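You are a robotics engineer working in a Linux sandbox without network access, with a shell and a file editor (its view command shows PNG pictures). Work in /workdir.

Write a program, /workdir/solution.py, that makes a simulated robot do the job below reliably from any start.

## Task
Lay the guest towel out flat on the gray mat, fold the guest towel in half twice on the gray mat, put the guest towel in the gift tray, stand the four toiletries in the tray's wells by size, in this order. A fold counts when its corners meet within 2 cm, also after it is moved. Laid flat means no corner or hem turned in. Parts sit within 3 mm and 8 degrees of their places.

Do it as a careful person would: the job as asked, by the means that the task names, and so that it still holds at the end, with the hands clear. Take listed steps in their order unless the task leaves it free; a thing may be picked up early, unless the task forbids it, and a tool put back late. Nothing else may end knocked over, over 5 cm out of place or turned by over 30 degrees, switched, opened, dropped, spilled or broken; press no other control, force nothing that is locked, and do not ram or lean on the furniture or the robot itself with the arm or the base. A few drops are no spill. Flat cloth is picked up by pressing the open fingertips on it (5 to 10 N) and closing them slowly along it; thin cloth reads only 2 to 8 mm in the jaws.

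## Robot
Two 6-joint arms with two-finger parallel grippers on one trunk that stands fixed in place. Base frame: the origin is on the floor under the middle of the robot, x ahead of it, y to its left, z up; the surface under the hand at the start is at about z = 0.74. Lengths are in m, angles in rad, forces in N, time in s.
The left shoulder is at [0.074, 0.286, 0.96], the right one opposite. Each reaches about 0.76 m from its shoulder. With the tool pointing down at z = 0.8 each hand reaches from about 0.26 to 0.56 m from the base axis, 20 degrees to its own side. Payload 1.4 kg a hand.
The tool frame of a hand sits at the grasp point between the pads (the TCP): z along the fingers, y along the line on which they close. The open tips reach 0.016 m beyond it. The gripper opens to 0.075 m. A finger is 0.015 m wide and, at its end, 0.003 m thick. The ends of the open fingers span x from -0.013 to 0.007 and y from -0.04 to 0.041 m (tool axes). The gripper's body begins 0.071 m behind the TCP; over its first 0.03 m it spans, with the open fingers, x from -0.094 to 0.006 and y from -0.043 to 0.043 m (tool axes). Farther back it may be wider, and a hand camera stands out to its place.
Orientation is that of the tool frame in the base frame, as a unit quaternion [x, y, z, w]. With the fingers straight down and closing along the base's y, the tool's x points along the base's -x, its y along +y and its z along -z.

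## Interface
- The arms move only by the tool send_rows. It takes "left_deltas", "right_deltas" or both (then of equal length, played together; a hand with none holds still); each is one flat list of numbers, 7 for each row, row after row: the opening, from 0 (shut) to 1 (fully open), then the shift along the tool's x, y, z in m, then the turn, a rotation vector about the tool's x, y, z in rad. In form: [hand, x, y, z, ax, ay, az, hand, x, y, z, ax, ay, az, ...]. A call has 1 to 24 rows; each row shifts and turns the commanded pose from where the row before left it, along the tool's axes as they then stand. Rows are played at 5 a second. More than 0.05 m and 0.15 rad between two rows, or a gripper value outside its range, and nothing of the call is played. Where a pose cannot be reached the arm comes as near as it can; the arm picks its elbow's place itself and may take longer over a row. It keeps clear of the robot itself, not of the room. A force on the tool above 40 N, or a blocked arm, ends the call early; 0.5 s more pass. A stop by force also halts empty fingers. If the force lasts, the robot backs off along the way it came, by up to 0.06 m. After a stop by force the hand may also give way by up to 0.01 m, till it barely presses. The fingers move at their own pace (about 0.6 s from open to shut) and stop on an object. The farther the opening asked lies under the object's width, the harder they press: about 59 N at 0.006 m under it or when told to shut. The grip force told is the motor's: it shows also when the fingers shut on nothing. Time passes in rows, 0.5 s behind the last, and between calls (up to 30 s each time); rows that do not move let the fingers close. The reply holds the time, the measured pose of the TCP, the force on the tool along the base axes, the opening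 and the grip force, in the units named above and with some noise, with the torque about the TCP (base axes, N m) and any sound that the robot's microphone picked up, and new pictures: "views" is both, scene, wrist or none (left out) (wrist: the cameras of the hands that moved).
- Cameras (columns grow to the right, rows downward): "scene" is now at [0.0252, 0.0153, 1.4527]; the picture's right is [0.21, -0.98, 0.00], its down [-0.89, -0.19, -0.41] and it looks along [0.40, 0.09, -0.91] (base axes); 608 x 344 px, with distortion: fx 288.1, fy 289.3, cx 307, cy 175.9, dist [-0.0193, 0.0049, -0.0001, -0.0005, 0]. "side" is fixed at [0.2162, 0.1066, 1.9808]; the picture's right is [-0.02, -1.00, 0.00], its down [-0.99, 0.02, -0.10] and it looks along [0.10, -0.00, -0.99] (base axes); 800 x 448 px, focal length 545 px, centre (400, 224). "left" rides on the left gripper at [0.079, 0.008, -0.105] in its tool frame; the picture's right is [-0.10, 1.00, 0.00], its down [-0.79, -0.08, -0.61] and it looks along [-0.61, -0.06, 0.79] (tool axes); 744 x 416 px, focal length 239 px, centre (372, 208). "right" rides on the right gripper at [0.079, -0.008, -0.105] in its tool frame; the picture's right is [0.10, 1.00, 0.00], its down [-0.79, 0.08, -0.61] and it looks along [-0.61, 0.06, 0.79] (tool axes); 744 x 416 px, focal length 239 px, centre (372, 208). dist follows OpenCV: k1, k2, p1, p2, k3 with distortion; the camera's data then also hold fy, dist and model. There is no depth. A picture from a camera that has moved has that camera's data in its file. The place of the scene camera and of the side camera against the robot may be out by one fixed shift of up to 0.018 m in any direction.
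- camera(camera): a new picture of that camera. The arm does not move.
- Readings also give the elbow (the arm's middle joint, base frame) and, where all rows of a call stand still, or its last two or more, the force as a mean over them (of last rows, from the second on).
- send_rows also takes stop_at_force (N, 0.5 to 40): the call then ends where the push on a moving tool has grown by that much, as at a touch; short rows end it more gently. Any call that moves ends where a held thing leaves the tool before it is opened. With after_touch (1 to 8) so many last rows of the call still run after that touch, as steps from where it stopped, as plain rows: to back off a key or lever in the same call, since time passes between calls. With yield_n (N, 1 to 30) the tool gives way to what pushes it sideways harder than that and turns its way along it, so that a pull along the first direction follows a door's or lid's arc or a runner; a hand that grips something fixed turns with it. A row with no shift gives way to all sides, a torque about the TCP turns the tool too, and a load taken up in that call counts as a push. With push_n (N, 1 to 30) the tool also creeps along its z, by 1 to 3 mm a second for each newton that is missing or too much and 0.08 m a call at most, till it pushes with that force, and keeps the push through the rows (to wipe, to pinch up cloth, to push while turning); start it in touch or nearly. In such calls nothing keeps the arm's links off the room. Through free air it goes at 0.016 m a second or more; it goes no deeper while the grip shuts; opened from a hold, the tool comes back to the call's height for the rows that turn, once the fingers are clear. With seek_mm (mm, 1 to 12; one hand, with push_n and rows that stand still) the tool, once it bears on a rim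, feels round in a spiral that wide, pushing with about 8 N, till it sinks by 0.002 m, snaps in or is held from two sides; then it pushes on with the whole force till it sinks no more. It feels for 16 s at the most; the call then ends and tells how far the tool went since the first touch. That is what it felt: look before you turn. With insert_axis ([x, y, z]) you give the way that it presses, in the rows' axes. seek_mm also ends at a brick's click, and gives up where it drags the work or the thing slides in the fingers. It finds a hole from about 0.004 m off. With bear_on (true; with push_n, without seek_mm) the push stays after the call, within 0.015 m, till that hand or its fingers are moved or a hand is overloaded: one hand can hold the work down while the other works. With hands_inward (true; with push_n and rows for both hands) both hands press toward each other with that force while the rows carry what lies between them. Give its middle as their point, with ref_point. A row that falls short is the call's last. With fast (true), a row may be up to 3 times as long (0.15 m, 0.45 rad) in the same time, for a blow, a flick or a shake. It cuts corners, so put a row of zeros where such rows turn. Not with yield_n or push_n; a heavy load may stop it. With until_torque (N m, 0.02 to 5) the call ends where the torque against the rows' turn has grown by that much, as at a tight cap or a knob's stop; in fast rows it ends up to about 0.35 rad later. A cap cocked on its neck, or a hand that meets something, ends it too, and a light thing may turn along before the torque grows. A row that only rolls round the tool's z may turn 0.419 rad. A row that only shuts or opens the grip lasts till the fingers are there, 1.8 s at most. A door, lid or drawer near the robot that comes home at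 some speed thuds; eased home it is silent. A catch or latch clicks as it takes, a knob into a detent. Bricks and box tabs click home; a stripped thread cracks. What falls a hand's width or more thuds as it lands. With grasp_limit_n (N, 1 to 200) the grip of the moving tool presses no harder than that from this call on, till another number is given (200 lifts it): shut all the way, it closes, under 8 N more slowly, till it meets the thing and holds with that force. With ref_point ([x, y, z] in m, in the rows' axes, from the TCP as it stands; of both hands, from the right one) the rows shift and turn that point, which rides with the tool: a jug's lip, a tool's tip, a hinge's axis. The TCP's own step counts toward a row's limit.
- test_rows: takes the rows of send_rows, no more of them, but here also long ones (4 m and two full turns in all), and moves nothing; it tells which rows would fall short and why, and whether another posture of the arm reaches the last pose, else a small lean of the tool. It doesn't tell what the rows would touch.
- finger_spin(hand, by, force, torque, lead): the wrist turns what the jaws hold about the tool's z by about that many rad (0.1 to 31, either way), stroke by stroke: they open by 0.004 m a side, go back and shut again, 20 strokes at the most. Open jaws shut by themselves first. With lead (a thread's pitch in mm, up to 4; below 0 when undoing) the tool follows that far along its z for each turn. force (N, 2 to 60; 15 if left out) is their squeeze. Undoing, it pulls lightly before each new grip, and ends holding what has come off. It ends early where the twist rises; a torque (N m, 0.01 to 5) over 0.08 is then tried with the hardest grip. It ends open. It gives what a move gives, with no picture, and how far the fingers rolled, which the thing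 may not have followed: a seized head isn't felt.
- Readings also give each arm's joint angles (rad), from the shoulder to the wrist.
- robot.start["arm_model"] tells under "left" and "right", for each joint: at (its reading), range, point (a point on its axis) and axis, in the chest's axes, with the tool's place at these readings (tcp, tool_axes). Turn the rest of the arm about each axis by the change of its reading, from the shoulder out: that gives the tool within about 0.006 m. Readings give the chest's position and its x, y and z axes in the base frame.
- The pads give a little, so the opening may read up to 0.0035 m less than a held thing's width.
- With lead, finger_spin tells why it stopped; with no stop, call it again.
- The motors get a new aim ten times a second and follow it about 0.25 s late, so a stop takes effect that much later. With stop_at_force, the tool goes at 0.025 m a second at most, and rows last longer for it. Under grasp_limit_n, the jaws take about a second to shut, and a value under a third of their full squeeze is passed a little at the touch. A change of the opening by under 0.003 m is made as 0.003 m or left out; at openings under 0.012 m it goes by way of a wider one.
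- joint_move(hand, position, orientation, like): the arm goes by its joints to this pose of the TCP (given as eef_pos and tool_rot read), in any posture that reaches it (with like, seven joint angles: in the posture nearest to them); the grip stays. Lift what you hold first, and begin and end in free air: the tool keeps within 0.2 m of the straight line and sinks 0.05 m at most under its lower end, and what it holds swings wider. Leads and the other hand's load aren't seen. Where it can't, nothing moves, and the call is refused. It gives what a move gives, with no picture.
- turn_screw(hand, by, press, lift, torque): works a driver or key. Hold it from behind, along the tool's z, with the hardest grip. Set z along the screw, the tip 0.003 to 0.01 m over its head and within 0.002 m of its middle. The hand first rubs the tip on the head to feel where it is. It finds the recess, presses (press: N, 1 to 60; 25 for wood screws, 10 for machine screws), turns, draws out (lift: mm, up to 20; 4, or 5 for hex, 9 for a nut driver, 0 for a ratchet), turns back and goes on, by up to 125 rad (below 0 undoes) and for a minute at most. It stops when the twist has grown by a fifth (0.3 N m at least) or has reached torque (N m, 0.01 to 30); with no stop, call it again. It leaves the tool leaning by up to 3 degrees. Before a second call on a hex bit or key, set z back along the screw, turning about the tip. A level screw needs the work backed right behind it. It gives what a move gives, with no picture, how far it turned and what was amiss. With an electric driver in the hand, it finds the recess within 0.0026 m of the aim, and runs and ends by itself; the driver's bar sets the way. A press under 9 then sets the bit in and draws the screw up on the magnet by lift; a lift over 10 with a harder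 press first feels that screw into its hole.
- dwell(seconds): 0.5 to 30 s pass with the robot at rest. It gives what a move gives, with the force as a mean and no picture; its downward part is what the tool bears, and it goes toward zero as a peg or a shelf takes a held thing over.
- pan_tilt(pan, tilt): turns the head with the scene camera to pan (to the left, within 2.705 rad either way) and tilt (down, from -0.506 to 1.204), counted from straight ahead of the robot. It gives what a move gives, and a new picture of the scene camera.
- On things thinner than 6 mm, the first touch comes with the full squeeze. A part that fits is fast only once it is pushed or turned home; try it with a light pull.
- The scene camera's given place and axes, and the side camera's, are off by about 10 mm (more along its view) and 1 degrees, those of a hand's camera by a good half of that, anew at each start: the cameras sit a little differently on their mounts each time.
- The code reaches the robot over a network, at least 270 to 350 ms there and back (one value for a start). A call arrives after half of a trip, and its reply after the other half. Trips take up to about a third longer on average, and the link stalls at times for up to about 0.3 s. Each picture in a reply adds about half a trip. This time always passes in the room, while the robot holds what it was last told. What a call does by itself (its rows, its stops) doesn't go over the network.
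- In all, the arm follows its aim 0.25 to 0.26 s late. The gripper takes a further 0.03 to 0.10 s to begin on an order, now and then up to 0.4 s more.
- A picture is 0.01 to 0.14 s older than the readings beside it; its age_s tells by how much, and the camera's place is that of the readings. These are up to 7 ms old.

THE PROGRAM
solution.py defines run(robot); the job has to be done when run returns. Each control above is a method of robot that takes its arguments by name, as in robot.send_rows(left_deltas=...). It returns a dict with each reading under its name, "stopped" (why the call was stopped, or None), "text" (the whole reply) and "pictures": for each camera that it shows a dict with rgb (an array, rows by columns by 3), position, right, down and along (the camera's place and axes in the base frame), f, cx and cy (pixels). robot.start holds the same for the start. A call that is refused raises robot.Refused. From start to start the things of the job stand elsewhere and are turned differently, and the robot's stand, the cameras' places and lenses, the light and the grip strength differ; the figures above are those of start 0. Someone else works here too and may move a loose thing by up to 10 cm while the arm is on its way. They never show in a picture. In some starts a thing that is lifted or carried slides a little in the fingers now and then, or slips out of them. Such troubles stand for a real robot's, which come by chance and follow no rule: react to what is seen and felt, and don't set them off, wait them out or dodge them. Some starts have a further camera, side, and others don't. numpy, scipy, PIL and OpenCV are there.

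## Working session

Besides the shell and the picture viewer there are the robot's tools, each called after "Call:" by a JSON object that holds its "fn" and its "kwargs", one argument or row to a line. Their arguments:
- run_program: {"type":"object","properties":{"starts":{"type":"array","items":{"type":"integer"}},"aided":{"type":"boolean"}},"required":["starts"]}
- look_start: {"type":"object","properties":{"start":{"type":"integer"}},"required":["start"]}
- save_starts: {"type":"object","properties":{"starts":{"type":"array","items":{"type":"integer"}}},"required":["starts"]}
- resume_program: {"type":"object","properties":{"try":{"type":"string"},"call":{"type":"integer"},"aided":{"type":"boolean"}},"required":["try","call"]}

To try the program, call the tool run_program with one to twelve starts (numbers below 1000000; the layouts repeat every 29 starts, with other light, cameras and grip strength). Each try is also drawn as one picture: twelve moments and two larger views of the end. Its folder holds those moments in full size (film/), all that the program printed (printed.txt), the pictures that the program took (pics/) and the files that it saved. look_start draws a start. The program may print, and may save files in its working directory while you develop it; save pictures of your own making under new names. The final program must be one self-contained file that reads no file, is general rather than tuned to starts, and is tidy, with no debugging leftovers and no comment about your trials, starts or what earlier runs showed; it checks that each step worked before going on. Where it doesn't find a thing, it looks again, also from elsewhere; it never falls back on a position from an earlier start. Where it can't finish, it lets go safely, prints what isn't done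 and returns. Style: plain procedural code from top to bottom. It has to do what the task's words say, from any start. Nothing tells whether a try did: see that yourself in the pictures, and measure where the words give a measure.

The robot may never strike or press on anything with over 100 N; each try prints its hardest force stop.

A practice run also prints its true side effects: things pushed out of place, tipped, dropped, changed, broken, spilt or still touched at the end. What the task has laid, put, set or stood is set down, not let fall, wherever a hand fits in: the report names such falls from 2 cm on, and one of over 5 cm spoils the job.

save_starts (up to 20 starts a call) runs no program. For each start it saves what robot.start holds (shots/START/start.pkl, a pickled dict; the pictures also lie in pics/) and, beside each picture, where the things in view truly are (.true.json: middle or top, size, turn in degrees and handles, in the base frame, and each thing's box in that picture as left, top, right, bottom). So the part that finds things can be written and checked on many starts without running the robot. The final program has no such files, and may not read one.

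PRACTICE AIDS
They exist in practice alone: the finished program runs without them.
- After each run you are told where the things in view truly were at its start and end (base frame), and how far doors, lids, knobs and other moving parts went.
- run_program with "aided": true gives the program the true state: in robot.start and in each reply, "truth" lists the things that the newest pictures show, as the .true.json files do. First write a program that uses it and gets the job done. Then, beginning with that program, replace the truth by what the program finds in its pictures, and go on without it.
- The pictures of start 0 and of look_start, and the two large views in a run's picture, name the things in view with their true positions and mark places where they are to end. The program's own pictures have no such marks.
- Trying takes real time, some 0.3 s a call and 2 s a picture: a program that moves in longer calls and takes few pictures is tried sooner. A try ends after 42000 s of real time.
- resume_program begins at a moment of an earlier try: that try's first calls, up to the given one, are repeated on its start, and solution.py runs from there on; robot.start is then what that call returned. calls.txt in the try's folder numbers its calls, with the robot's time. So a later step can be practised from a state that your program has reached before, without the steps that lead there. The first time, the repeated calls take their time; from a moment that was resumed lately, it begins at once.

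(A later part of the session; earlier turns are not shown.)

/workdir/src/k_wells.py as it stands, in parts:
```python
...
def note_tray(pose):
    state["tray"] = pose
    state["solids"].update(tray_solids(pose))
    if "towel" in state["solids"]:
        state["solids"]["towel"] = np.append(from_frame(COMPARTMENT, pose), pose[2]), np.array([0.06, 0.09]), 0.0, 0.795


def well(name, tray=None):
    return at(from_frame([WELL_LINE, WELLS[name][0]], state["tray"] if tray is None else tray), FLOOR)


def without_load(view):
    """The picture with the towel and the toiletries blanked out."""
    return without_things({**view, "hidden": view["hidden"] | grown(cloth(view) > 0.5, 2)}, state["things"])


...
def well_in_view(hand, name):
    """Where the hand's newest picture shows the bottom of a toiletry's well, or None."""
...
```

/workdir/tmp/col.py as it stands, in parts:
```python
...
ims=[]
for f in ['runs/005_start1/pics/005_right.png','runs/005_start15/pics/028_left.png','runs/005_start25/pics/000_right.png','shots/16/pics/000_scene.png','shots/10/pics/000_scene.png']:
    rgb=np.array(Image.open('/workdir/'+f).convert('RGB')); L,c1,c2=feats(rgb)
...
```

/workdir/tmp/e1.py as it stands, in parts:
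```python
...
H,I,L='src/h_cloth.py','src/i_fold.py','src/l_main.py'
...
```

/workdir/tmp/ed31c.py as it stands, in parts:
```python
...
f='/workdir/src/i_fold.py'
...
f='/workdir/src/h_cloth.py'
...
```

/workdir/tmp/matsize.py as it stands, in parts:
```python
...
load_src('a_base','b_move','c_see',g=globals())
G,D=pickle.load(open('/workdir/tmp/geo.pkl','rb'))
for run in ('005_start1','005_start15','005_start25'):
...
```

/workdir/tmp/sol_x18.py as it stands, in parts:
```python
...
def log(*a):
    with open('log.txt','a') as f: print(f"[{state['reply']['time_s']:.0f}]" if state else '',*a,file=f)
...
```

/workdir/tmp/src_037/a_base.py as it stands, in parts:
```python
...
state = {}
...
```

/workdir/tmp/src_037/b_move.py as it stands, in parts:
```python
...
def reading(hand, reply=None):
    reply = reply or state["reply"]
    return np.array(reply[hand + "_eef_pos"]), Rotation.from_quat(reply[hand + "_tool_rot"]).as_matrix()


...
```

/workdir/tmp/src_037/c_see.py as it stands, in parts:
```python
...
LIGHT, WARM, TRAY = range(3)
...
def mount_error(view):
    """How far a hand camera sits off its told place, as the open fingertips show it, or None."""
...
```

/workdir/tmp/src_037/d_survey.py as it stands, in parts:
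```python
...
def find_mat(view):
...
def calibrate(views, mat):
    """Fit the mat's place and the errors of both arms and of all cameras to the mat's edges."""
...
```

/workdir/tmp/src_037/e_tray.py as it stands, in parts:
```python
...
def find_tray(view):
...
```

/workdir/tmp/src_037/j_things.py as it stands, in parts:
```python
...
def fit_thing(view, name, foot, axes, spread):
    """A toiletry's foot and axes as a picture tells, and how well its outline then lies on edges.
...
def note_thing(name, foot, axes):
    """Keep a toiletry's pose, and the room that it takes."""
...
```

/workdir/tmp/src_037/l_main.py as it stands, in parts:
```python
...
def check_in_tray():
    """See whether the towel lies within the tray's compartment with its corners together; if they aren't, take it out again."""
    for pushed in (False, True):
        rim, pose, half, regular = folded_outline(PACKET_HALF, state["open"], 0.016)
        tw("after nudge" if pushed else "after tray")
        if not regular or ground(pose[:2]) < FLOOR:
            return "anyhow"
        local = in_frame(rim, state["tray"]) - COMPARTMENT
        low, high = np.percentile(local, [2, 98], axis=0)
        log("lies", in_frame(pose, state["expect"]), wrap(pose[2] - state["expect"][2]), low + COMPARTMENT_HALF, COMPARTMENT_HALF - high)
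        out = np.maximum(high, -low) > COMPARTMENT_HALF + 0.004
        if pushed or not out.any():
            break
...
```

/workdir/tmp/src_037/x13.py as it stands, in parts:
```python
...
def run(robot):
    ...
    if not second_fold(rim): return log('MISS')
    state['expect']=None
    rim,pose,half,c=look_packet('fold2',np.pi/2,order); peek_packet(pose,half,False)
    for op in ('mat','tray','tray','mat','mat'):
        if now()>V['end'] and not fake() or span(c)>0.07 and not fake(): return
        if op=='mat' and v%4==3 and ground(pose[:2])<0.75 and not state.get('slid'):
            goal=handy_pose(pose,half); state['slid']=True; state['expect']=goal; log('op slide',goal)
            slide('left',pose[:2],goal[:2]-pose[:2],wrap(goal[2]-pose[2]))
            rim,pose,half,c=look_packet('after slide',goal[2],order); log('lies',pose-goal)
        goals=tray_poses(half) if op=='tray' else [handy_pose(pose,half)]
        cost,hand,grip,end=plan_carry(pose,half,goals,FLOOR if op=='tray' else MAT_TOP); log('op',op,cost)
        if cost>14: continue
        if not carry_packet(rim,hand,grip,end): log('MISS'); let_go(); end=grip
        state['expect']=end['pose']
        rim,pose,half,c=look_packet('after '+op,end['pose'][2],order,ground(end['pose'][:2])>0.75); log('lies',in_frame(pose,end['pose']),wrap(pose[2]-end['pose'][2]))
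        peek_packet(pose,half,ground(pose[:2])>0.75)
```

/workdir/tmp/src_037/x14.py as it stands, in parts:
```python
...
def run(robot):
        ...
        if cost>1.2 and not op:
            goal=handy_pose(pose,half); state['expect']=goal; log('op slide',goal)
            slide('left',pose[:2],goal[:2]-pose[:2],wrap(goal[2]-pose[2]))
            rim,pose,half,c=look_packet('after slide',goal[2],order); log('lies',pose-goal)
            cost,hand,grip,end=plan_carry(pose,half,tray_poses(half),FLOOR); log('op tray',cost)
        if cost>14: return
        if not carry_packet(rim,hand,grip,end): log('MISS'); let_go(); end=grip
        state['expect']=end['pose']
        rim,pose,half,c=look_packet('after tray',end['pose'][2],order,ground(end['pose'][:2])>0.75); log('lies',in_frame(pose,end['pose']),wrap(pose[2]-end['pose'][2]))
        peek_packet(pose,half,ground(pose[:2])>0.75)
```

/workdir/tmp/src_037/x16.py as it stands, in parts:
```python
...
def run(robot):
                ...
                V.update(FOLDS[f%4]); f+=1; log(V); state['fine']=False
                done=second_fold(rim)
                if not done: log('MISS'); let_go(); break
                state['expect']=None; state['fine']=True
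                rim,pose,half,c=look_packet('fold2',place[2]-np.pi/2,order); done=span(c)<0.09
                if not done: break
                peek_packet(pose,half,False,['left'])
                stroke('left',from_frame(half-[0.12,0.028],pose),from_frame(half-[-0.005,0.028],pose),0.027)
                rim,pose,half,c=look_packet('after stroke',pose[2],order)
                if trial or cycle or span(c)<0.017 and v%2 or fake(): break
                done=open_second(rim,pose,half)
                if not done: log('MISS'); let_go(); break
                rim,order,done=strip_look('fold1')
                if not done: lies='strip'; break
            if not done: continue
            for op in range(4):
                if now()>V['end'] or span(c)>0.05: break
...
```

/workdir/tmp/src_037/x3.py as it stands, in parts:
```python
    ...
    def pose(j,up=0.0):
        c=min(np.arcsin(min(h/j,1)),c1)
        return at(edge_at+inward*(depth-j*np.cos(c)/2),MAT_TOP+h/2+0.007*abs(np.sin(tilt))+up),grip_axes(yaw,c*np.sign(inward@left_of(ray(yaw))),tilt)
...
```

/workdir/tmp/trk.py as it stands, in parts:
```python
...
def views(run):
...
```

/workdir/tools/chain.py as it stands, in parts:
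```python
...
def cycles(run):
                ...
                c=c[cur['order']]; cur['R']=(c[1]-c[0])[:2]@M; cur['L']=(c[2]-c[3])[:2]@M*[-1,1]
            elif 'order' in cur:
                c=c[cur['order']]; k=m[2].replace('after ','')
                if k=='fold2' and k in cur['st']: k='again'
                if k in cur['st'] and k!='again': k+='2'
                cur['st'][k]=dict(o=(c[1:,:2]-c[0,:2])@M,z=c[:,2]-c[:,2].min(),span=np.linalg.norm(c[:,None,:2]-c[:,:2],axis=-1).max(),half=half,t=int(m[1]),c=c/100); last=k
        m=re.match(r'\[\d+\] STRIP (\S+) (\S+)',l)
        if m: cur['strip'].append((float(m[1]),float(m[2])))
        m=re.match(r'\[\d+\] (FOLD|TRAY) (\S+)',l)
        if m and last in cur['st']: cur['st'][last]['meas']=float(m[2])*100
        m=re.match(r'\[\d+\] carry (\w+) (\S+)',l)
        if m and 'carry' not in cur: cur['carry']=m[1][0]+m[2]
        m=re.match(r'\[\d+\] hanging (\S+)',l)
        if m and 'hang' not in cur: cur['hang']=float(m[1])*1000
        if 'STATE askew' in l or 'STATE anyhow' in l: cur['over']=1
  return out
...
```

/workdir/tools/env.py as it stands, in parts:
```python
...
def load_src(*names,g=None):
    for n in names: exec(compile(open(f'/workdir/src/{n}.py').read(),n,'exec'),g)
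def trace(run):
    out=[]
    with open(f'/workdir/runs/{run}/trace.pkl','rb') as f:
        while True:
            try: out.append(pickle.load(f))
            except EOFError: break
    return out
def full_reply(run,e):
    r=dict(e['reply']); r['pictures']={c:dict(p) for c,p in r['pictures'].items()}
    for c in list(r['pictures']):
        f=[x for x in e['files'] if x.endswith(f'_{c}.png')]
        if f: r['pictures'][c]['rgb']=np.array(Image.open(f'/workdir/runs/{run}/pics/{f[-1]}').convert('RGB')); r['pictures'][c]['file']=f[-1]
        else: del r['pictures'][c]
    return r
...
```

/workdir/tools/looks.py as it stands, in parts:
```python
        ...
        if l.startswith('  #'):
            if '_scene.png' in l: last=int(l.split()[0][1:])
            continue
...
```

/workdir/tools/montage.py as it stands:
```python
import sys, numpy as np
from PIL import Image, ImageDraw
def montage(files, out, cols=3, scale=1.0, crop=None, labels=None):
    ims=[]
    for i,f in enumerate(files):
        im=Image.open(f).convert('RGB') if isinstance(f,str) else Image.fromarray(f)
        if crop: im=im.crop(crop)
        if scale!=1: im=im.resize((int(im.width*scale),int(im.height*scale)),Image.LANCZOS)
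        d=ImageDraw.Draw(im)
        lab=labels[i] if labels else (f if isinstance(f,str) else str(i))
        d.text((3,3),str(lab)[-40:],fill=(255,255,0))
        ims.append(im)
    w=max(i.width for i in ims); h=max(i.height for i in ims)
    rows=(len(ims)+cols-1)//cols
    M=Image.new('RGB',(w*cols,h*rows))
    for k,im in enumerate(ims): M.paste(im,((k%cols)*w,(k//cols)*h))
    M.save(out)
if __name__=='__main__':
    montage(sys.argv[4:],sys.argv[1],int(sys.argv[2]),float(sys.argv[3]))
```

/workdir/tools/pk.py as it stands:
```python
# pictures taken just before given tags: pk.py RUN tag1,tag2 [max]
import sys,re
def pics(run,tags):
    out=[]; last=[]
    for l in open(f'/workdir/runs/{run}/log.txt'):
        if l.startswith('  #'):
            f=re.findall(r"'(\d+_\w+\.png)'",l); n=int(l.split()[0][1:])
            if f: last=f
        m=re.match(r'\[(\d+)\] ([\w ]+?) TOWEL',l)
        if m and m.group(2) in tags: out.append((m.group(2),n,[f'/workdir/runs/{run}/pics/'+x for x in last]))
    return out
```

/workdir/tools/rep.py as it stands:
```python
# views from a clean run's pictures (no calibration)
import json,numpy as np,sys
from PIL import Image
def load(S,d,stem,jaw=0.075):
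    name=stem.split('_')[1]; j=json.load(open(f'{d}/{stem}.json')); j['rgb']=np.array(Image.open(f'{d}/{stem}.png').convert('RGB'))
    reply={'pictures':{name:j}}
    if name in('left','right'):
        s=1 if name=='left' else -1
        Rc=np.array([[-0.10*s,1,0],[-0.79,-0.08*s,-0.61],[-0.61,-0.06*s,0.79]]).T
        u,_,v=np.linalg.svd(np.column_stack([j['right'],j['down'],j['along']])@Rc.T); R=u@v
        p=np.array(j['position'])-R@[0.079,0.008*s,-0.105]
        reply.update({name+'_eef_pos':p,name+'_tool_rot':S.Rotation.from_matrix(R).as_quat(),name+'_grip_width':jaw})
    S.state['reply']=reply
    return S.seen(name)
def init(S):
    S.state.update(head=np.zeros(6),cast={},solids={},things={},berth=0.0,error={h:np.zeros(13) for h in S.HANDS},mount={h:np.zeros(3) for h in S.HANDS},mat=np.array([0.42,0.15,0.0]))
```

View /workdir/tmp/v.png

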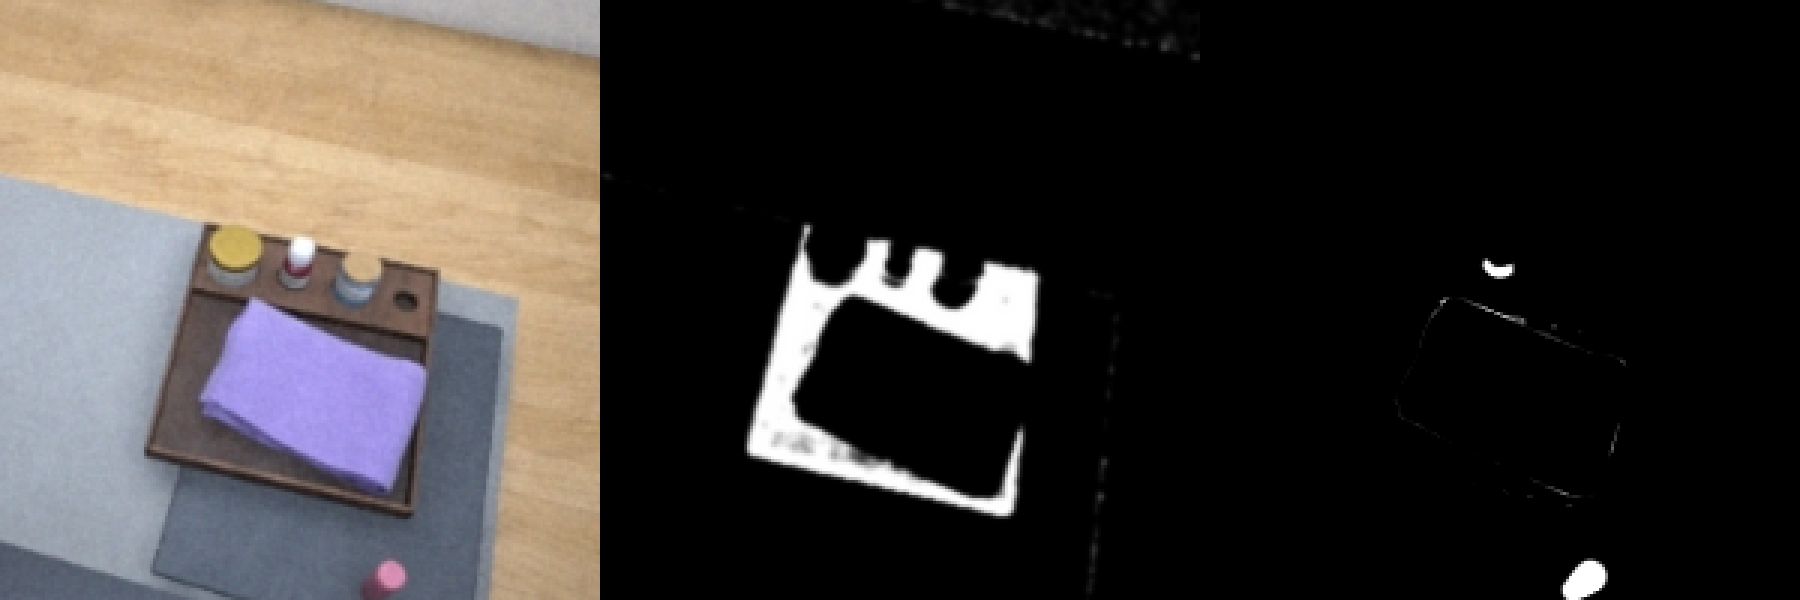

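```bash
cd /workdir; cat >> tools/rep.py <<'EOF'
def calib(S,d):
    import os,types
    init(S); fs=sorted(f[:-4] for f in os.listdir(d) if f.endswith('.png'))
    start={}
    for h in S.HANDS: load(S,d,'000_'+h); start.update(S.state['reply'])
    S.state['robot']=types.SimpleNamespace(start=start); S.state['sent']={h:S.reading(h,start) for h in S.HANDS}
    sc=[f for f in fs if f.endswith('scene')][2]; views=[load(S,d,sc)]
    for h in S.HANDS:
        st=[f for f in fs if f.endswith(h)][1:5]; vs=[load(S,d,f) for f in st]
        S.state['mount'][h]=S.mount_error({**vs[0],'rgb':np.max([v['rgb'] for v in vs],0)})
        views+=[load(S,d,f) for f in st]
    return S.calibrate(views,S.find_mat(views[0]))
EOF
cat > tmp/t1.py <<'EOF'
import sys; sys.path[:0]=['/workdir','/workdir/tools']
import numpy as np, solution as S, rep, glob,os
np.set_printoptions(precision=4,suppress=True,linewidth=200)
d=glob.glob('runs/037_start10096*')[0]+'/pics'
print(rep.calib(S,d),S.state['mat'],S.state['tray'],S.state['cast'])
v=rep.load(S,d,'402_scene'); t=S.find_tray(S.without_load(v)); print(t)
for st in ('399_left','409_left','410_left','418_left','428_left','429_left','449_right','461_left'):
    S.note_tray(t)
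    for n in ('pot','tube','vial'): S.note_thing(n,S.well(n),np.eye(3))
    v=rep.load(S,d,st); h=st.split('_')[1]
    b=S.well_in_view(h,'vial')
    print(st,b,S.state['tray']-t, None if b is None else [(f[0]-b,f[2]) for f in [S.fit_thing(v,'vial',b+S.UP*.003,np.eye(3),np.array([0.003, 0.003, 0.006, 0.01, 0.01]))]])
EOF
python tmp/t1.py
```

```text
True [0.3689 0.2385 0.003 ] [ 0.4238 -0.0054  0.0426] {'scene': (np.float32(-0.048988923), np.float32(-0.06631514)), 'left': (np.float32(-0.04653488), np.float32(-0.06888476)), 'right': (np.float32(-0.07868389), np.float32(-0.09768642))}
[ 0.424  -0.006   0.0421]
399_left [0.5099 0.0146 0.7602] [ 0.0007 -0.0019 -0.0025] [(array([-0.0015,  0.0013, -0.0015]), np.float64(0.3865129150057647))]
409_left [0.5119 0.019  0.759 ] [0.0032 0.0013 0.0061] [(array([-0.0018,  0.0004, -0.0008]), np.float64(0.45426831140614166))]
410_left [0.5115 0.0173 0.7591] [ 0.0028 -0.0002  0.0047] [(array([-0.0019,  0.0016, -0.0012]), np.float64(0.42406482340864404))]
418_left [0.5105 0.014  0.76  ] [ 0.0011 -0.0025 -0.004 ] [(array([-0.0015,  0.002 , -0.0015]), np.float64(0.3427488032811113))]
428_left [0.5098 0.0144 0.7587] [ 0.0017 -0.0025  0.0013] [(array([-0.0004,  0.0023, -0.0025]), np.float64(0.5107183081981033))]
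429_left [0.5116 0.0175 0.7593] [0.0022 0.0006 0.0005] [(array([-0.0011,  0.0007, -0.002 ]), np.float64(0.35726084787181767))]
449_right [0.504  0.0159 0.752 ] [-0.0051 -0.0013  0.0061] [(array([ 0.0001, -0.002 , -0.0012]), np.float64(0.3784318569069294))]
461_left [0.5114 0.0174 0.759 ] [0.0022 0.0004 0.0017] [(array([-0.0012,  0.0013, -0.0016]), np.float64(0.36246930570906))]
```

```bash
cd /workdir; cat tools/rd.py | head -40; cat tools/peeks.py | head -50; ls -d runs/* | sed 's/_start.*//' | sort | uniq -c | tail -14; python tools/chain.py 036 | cut -c1-150
```

```text
import re
def repdef(path,name,new):
    s=open(path).read(); m=re.search(r'^def '+name+r'\(.*?(?=^\n\n(?:def |# -)|\Z)',s,re.S|re.M); assert m,name
    open(path,'w').write(s[:m.start()]+new.strip('\n')+'\n'*bool(new.strip())+s[m.end():] if new.strip() else s[:m.start()]+s[m.end():].lstrip('\n'))
# peeks.py RUNS : collect the peeks (view + true corners, bottom layer first) -> tmp/peeks.pkl
import sys,re,glob,pickle,numpy as np
sys.path.insert(0,'/workdir/tools')
from env import *
from pk import pics
g={}; load_src('a_base','b_move','c_see','d_survey','e_tray','f_hand','g_towel',g=g)
def collect(runs,tags):
  out=[]
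  for r in runs:
    for d in sorted(glob.glob(f'/workdir/runs/{r}_*')):
        run=d.split('/')[-1]; tr=trace(run); by={e['n']:e for e in tr}
        class R: start=full_reply(run,tr[0])
        g['state'].clear(); g['begin'](R)
        last=None; order=None; pose=None
        for l in open(d+'/log.txt'):
            if l.startswith('  #'):
                if '.png' in l: last=int(l.split()[0][1:])
                continue
            m=re.match(r'\[\d+\] packet \[(.*?)\] \[(.*?)\]',l)
            if m: pose=np.array(m[1].split(),float),np.array(m[2].split(),float)
            m=re.match(r'\[(\d+)\] ([\w ]+?) TOWEL (\[\[.*?\]\])',l)
            if not m: continue
            c=np.array(eval(m[3]))
            if m[2]=='fold1':
                y=np.argsort(c[:,1]); Rr=y[:2][np.argsort(c[y[:2],2])]; L=y[2:][np.argsort(c[y[2:],2])]; order=[L[0],L[1],Rr[1],Rr[0]][::-1]
            if m[2] in tags and last is not None and order is not None:
                e=by[last]; st=by.get(last+1,e)['st']; g['state'].update({a:b for a,b in st.items() if b is not None})
                rep=full_reply(run,e)
                for h in ('left','right'):
                    if h in rep['pictures']:
                        v=g['picture'](h,rep); v['file']=f"{d}/pics/{rep['pictures'][h]['file']}"; del v['rgb']
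                        out.append(dict(run=run,t=int(m[1]),tag=m[2],view=v,c=c[order],pose=pose,cast=dict(st['cast']),tray=st['tray'],mat=st['mat'],mount=st['mount']))
  return out
if __name__=='__main__':
    out=collect(sys.argv[1:],('top2','diag2','top4','diag4','end4','side4','hem4'))
    pickle.dump(out,open('/workdir/tmp/peeks.pkl','wb'))
    import collections; print(collections.Counter((p['run'][:3],p['tag']) for p in out))
     12 runs/024
     12 runs/025
     12 runs/026
     12 runs/027
     12 runs/028
     12 runs/029
     12 runs/030
     12 runs/031
     12 runs/032
     12 runs/033
     12 runs/034
     12 runs/035
     12 runs/036
     12 runs/037
4524 234 R +0.1 +0.0 L -1.7 +1.7 m 126/0.5 129/2.4  
4524 418 R -0.2 +0.8 L -0.7 +0.5 m 124/0.4 127/1.0 l1 14.9
      fold2  al -0.2 +0.1 -0.9 ac +0.8 +0.5 +0.4 z2.7 span 0.9 m0.7
      tray   al +0.5 +0.9 +0.6 ac +1.0 +0.8 +0.9 z2.2 span 1.2 
      nudge  al +0.6 +0.9 +0.6 ac +1.1 +0.9 +1.0 z2.1 span 1.3 m0.4
4554 173 R -0.2 +1.3 L -1.9 -0.0 m 129/0.4 124/2.0  
4554 598 R -0.4 +0.0 L -1.4 +0.5 m 129/0.3 123/1.7 l1 18.4
      fold2  al -0.3 -0.3 -1.3 ac +0.0 -0.2 -0.9 z3.0 span 1.6 m1.7
      tray   al +0.8 +1.5 +1.4 ac +0.0 -0.1 -0.2 z3.5 span 1.5 
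      nudge  al +1.5 +1.4 +1.1 ac -0.1 -0.3 -0.3 z2.7 span 1.5 m0.6
4585 315 R -0.1 +0.5 L -0.9 +0.2 m 127/0.3 122/0.8 l1 13.700000000000001
      fold2  al +0.1 +0.2 -1.1 ac +0.5 -0.4 -0.8 z3.1 span 1.7 m1.5
      tray   al +0.8 +0.6 -0.1 ac +0.8 +0.5 +0.7 z2.1 span 1.1 
      nudge  al +1.1 +1.0 +0.4 ac +1.0 +0.7 +0.8 z2.1 span 1.5 m1.0
4615 161 R -1.0 -0.1 L -1.9 -0.2 m 141/5.5  
4615 364 R -0.1 -0.4 L -0.7 +0.2 m 126/0.4 123/0.8 l-1 
      fold2  al -0.1 +0.3 -1.0 ac -0.3 +1.3 +0.6 z2.3 span 1.6 m1.4
      slide  al +0.1 +0.5 -0.9 ac -0.5 +1.1 +0.3 z2.2 span 1.7 
4615 665 R -0.8 -0.9 L -1.0 -0.8 m 124/1.1 118/1.2 l-1 
      fold2  al -0.6 -0.4 -1.3 ac -0.6 -1.1 -0.4 z3.1 span 1.3 m1.7
      slide  al -0.3 -0.1 -0.9 ac -0.9 -1.2 -1.0 z3.0 span 1.3 
4615 1042 R -0.5 -1.3 L -0.8 -0.4 m 126/1.1 132/0.8 l-1 
      fold2  al -0.2 +0.2 -0.8 ac -1.2 -1.2 -0.2 z1.9 span 1.5 m0.8
      slide  al -0.1 +0.4 -0.6 ac -1.4 -1.6 -0.6 z1.8 span 1.6 
      stroke al +1.2 +1.2 -0.1 ac -2.4 -2.1 -1.0 z1.8 span 2.7 m2.4
4615 1421 R -1.4 -0.3 L -0.5 -0.9 m 126/1.1 130/0.6 l-1 13.4
      fold2  al -1.3 +0.3 -1.0 ac -0.3 -1.9 -1.1 z2.1 span 2.2 m1.6
      slide  al -1.1 +0.6 -0.7 ac -0.6 -2.2 -1.4 z2.1 span 2.4 
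      tray   al +0.1 +1.5 +0.1 ac +0.3 -1.0 +0.7 z3.6 span 2.2 
      nudge  al +0.3 +1.9 +0.6 ac +0.2 -1.2 +0.5 z3.3 span 2.3 m2.6
4650 174 R -0.7 -0.6 L -1.6 -0.4 m 128/0.7 129/1.5 l-1 
      fold2  al -0.7 -1.6 -1.5 ac -0.6 +0.2 +1.3 z0.9 span 2.0 m2.1
      stroke al -0.7 -1.5 -0.7 ac -0.5 +0.6 +1.7 z0.8 span 2.2 m1.9
      slide  al -0.6 -1.4 -0.7 ac -0.7 +0.4 +1.4 z0.9 span 2.1 
4650 610 R -0.7 +0.9 L -0.4 -0.6 m 125/1.4 129/0.5  
      fold2  al -0.7 +0.2 -2.0 ac +0.9 +0.1 +0.5 z3.3 span 2.2 m3.3
      stroke al -2.0 -1.3 -1.3 ac +0.5 -0.6 -0.9 z5.5 span 2.1 m4.5
4650 1368 R -0.7 +0.3 L -1.3 -0.9 m 130/0.9 126/1.4 l-1 
      fold2  al -0.5 -0.2 -1.4 ac +0.5 -0.1 +0.8 z2.5 span 1.6 m1.6
      slide  al -0.5 -0.2 -1.3 ac +0.4 -0.2 +0.5 z2.5 span 1.3 
4682 161 R -0.4 -0.7 L -1.0 -0.6 m 128/0.5 124/0.9  
      fold2  al -0.2 +0.5 -3.8 ac -0.7 -3.2 -1.1 z3.5 span 4.7 minf
4682 774 R -0.2 -1.0 L -0.8 +0.3 m 124/0.8 128/0.7 l1 16.0
      fold2  al -0.1 +0.1 -1.2 ac -0.7 -0.9 -1.1 z3.4 span 1.6 m1.9
      tray   al +0.4 +0.7 -0.2 ac -0.3 -0.8 -0.2 z1.8 span 1.1 m0.6
4713 302 R -0.3 -0.5 L -1.9 +0.3 m 119/0.5 126/2.2  
4713 840 R -0.4 +0.1 L -1.3 +0.1 m 122/0.2 126/1.2 l1 11.9
      fold2  al -0.3 -0.9 -1.7 ac +0.1 -0.1 +0.3 z2.2 span 1.7 m2.0
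      stroke al -0.1 +0.4 -0.4 ac -0.0 -0.4 -0.4 z3.6 span 0.8 m1.5
      slide  al +0.1 -0.1 -0.7 ac +0.0 -0.0 +0.3 z2.2 span 0.9 
4713 1624 R -0.1 +0.2 L -0.8 -1.1 m 128/0.4 127/1.2 l1 14.6
      fold2  al -0.1 +0.4 -0.7 ac +0.2 -0.4 +0.3 z2.5 span 1.3 m0.7
      tray   al +0.7 +0.8 +0.4 ac +0.9 +0.3 +1.7 z1.3 span 1.7 
      nudge  al +0.7 +0.8 +0.3 ac +0.9 +0.4 +1.8 z1.3 span 1.8 m0.3
4743 121 R -0.2 -0.4 L -1.3 -0.0 m 123/0.2 124/1.2 l-1 
      fold2  al +0.0 +0.7 -0.6 ac -0.2 -0.4 -0.0 z1.8 span 1.4 m1.4
      slide  al -0.1 +0.7 -0.6 ac -0.1 -0.5 -0.1 z1.8 span 1.4 
4776 205 R -0.4 -0.4 L -0.6 -0.8 m 127/0.3 123/0.6  
      fold2  al -0.3 +1.0 -0.9 ac -0.3 -1.9 -0.6 z1.7 span 2.3 m2.2
      stroke al -0.3 +0.9 -0.8 ac -0.3 -1.9 -0.6 z1.6 span 2.1 m2.2
4809 139 R -1.2 -0.5 L -1.4 -0.1 m 126/0.8 126/1.5 l1 19.3
      fold2  al -0.8 -1.2 -1.2 ac -0.5 -0.6 +0.0 z1.8 span 1.3 m1.2
      tray   al -0.1 -0.6 -0.9 ac -0.7 -0.6 +0.4 z1.7 span 1.4 m1.1
4839 182 R -0.5 -1.1 L -1.3 -1.2 m 130/1.0 125/1.2  
      fold2  al -0.3 +0.2 -1.5 ac -1.1 -0.3 -0.5 z3.0 span 1.6 m2.3
      stroke al -1.2 -0.4 -0.2 ac +0.2 -0.2 +1.2 z2.7 span 1.4 
4839 468 R -0.4 +0.2 L -1.0 +0.1 m 125/0.6 125/1.1 l-1 17.6
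      fold2  al -0.2 +0.1 -0.9 ac +0.3 +0.6 +0.3 z2.4 span 1.0 m1.0
      slide  al -0.1 +0.1 -1.0 ac +0.1 +0.4 +0.0 z2.2 span 1.1 
      tray   al +1.1 +1.1 +0.6 ac +0.0 +0.4 +0.5 z2.0 span 1.2 m0.5
4871 169 R -1.6 +1.2 L -1.3 -0.2 m 125/inf  
4871 384 R -0.6 +0.9 L -1.2 -0.2 m 126/1.2 131/1.1  
      fold2  al -0.5 +0.8 -0.8 ac +0.8 -0.9 -0.5 z2.8 span 2.1 m2.1
      stroke al -0.5 +0.7 -0.5 ac +0.8 -0.9 -0.5 z2.4 span 2.1 m2.1
4871 987 R -1.4 +0.0 L -1.6 -0.7 m 127/1.3 126/1.5 l-1 
      fold2  al -1.4 -0.4 -1.1 ac -0.0 -0.7 +0.4 z1.8 span 1.4 m1.1
      slide  al -1.4 -0.3 -1.0 ac -0.0 -1.0 +0.0 z1.8 span 1.5 
4871 1301 R -0.8 -0.6 L -0.9 -0.4 m 117/1.0 128/0.8 l-1 
      fold2  al -0.6 -0.0 -1.2 ac +0.2 -0.3 +0.5 z3.0 span 1.4 m1.5
      slide  al -0.3 +0.3 -0.7 ac -0.0 -0.6 +0.1 z2.1 span 1.3 
4871 1763 R -1.0 -0.4 L -1.4 +0.2 m 125/0.9 124/1.3 l-1 
      fold2  al -0.8 +0.0 -1.2 ac -0.4 -1.2 -1.4 z3.0 span 1.9 m1.9
      stroke al -0.9 -0.1 -0.9 ac -0.3 -1.3 -1.3 z2.6 span 1.6 m1.8
      slide  al -0.8 +0.0 -0.7 ac -0.6 -1.6 -1.7 z2.5 span 1.8 
```

```bash
cd /workdir; cat tools/env.py | head -50; cat > tools/geo.py <<'EOF'
# geo.py RUNS : packets (scene rim + true corners in layer order + peek) -> tmp/geo.pkl
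import sys,re,glob,pickle,numpy as np
sys.path.insert(0,'/workdir/tools')
from env import *
g={}; load_src('a_base','b_move','c_see','d_survey','e_tray','f_hand','g_towel',g=g)
out=[]
for r in sys.argv[1:]:
  for d in sorted(glob.glob(f'/workdir/runs/{r}_*')):
    run=d.split('/')[-1]
    try: tr=trace(run)
    except Exception: continue
    by={e['n']:e for e in tr}
    class R: start=full_reply(run,tr[0])
    g['state'].clear(); g['begin'](R)
    scene=wrist=None; order=None; pose=None; cyc=0; rec=None
    for l in open(d+'/log.txt'):
        if l.startswith('  #'):
            n=int(l.split()[0][1:])
            if 'scene.png' in l and 'camera' in l: scene=n
            if 'left.png' in l or 'right.png' in l: wrist=n
            continue
        if '] FLAT' in l: order=None; cyc+=1
        m=re.match(r'\[\d+\] packet \[(.*?)\] \[(.*?)\]',l)
        if m: pose=np.array(m[1].split(),float),np.array(m[2].split(),float)
        m=re.match(r'\[\d+\] (FOLD|TRAY) (\S+)',l)
        if m and rec is not None: rec['meas']=float(m[2])
        m=re.match(r'\[(\d+)\] ([\w ]+?) TOWEL (\[\[.*?\]\])',l)
        if not m: continue
        c=np.array(eval(m[3]))
        if m[2]=='fold1' and order is None:
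            y=np.argsort(c[:,1]); Rr=y[:2][np.argsort(c[y[:2],2])]; L=y[2:][np.argsort(c[y[2:],2])]; order=[Rr[0],Rr[1],L[1],L[0]]
        if m[2] in('fold1','look'): rec=None
        def view(n,name):
            e=by[n]; st=by.get(n+1,e)['st']; g['state'].update({a:b for a,b in st.items() if b is not None})
            rep=full_reply(run,e); name=name or [h for h in('left','right') if h in rep['pictures']][0]
            return g['seen'](name,rep),f"{d}/pics/{rep['pictures'][name]['file']}"
        if m[2] in('fold2','after stroke','after slide','after tray','after nudge') and order is not None and pose is not None:
            v,f=view(scene,'scene'); fl=.7565 if m[2] in('after tray','after nudge') else .7413
            rim,_=g['outline'](v,pose[0][:2],0.25,0.001,fl+0.012)
            rec=dict(run=run,cyc=cyc,t=int(m[1]),tag=m[2].replace('after ',''),c=c[order],pose=pose,rim=rim,eye=v['p'],file=f,floor=fl); out.append(rec)
        if m[2]=='peek' and rec is not None:
            v,f=view(wrist,None); rec['peek']={k:x for k,x in v.items() if k not in('rgb','light','red','yellow','hidden','maps')}; rec['pfile']=f; rec['cast']=dict(g['state']['cast'])
pickle.dump(out,open('/workdir/tmp/geo.pkl','wb'))
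import collections; print(collections.Counter((p['run'][:3],p['tag'],'peek' in p) for p in out))
EOF
time python tools/geo.py 032 033 034 035 036
```

```text
import sys,os,glob,pickle,json,numpy as np
sys.path.insert(0,'/workdir/tools')
from PIL import Image
from montage import montage
import viz
def load_src(*names,g=None):
    for n in names: exec(compile(open(f'/workdir/src/{n}.py').read(),n,'exec'),g)
def trace(run):
    out=[]
    with open(f'/workdir/runs/{run}/trace.pkl','rb') as f:
        while True:
            try: out.append(pickle.load(f))
            except EOFError: break
    return out
def full_reply(run,e):
    r=dict(e['reply']); r['pictures']={c:dict(p) for c,p in r['pictures'].items()}
    for c in list(r['pictures']):
        f=[x for x in e['files'] if x.endswith(f'_{c}.png')]
        if f: r['pictures'][c]['rgb']=np.array(Image.open(f'/workdir/runs/{run}/pics/{f[-1]}').convert('RGB')); r['pictures'][c]['file']=f[-1]
        else: del r['pictures'][c]
    return r
def things(reply):
    t=reply.get('truth') or []
    return {th['name']+('_top' if 'top' in th else ''):th for th in (t if isinstance(t,list) else t['things'])}
np.set_printoptions(precision=4,suppress=True,linewidth=200)
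def draw_edges(g,view,rows,window=3,im=None):
    import cv2
    im=view['rgb'].copy() if im is None else im
    px,n,off,w,inv=g['find_edges'](view,rows,window)
    for p,o,ww,i in zip(px,off,w,inv):
        if i>0: cv2.circle(im,tuple(p.round().astype(int)),1,(0,255,0) if ww>0.3 and abs(o)<1.5 else (255,255,0) if ww>0.3 else (255,0,0),-1)
    return im
Counter({('036', 'fold2', True): 27, ('034', 'fold2', True): 21, ('035', 'fold2', True): 16, ('032', 'fold2', True): 12, ('036', 'slide', False): 12, ('033', 'fold2', True): 11, ('035', 'tray', False): 9, ('035', 'nudge', True): 9, ('032', 'tray', False): 8, ('032', 'nudge', True): 7, ('034', 'tray', True): 7, ('036', 'stroke', True): 7, ('033', 'tray', False): 5, ('034', 'tray', False): 5, ('036', 'tray', False): 5, ('036', 'nudge', True): 5, ('036', 'fold2', False): 5, ('032', 'slide', False): 4, ('033', 'nudge', True): 4, ('034', 'nudge', True): 4, ('035', 'tray', True): 4, ('033', 'tray', True): 3, ('036', 'tray', True): 3, ('032', 'tray', True): 2, ('034', 'stroke', True): 2, ('033', 'stroke', True): 1, ('033', 'slide', False): 1, ('033', 'nudge', False): 1, ('034', 'stroke', False): 1, ('034', 'slide', False): 1, ('035', 'fold2', False): 1, ('036', 'stroke', False): 1})
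real	0m29.247s
user	0m21.865s
sys	0m1.467s
```

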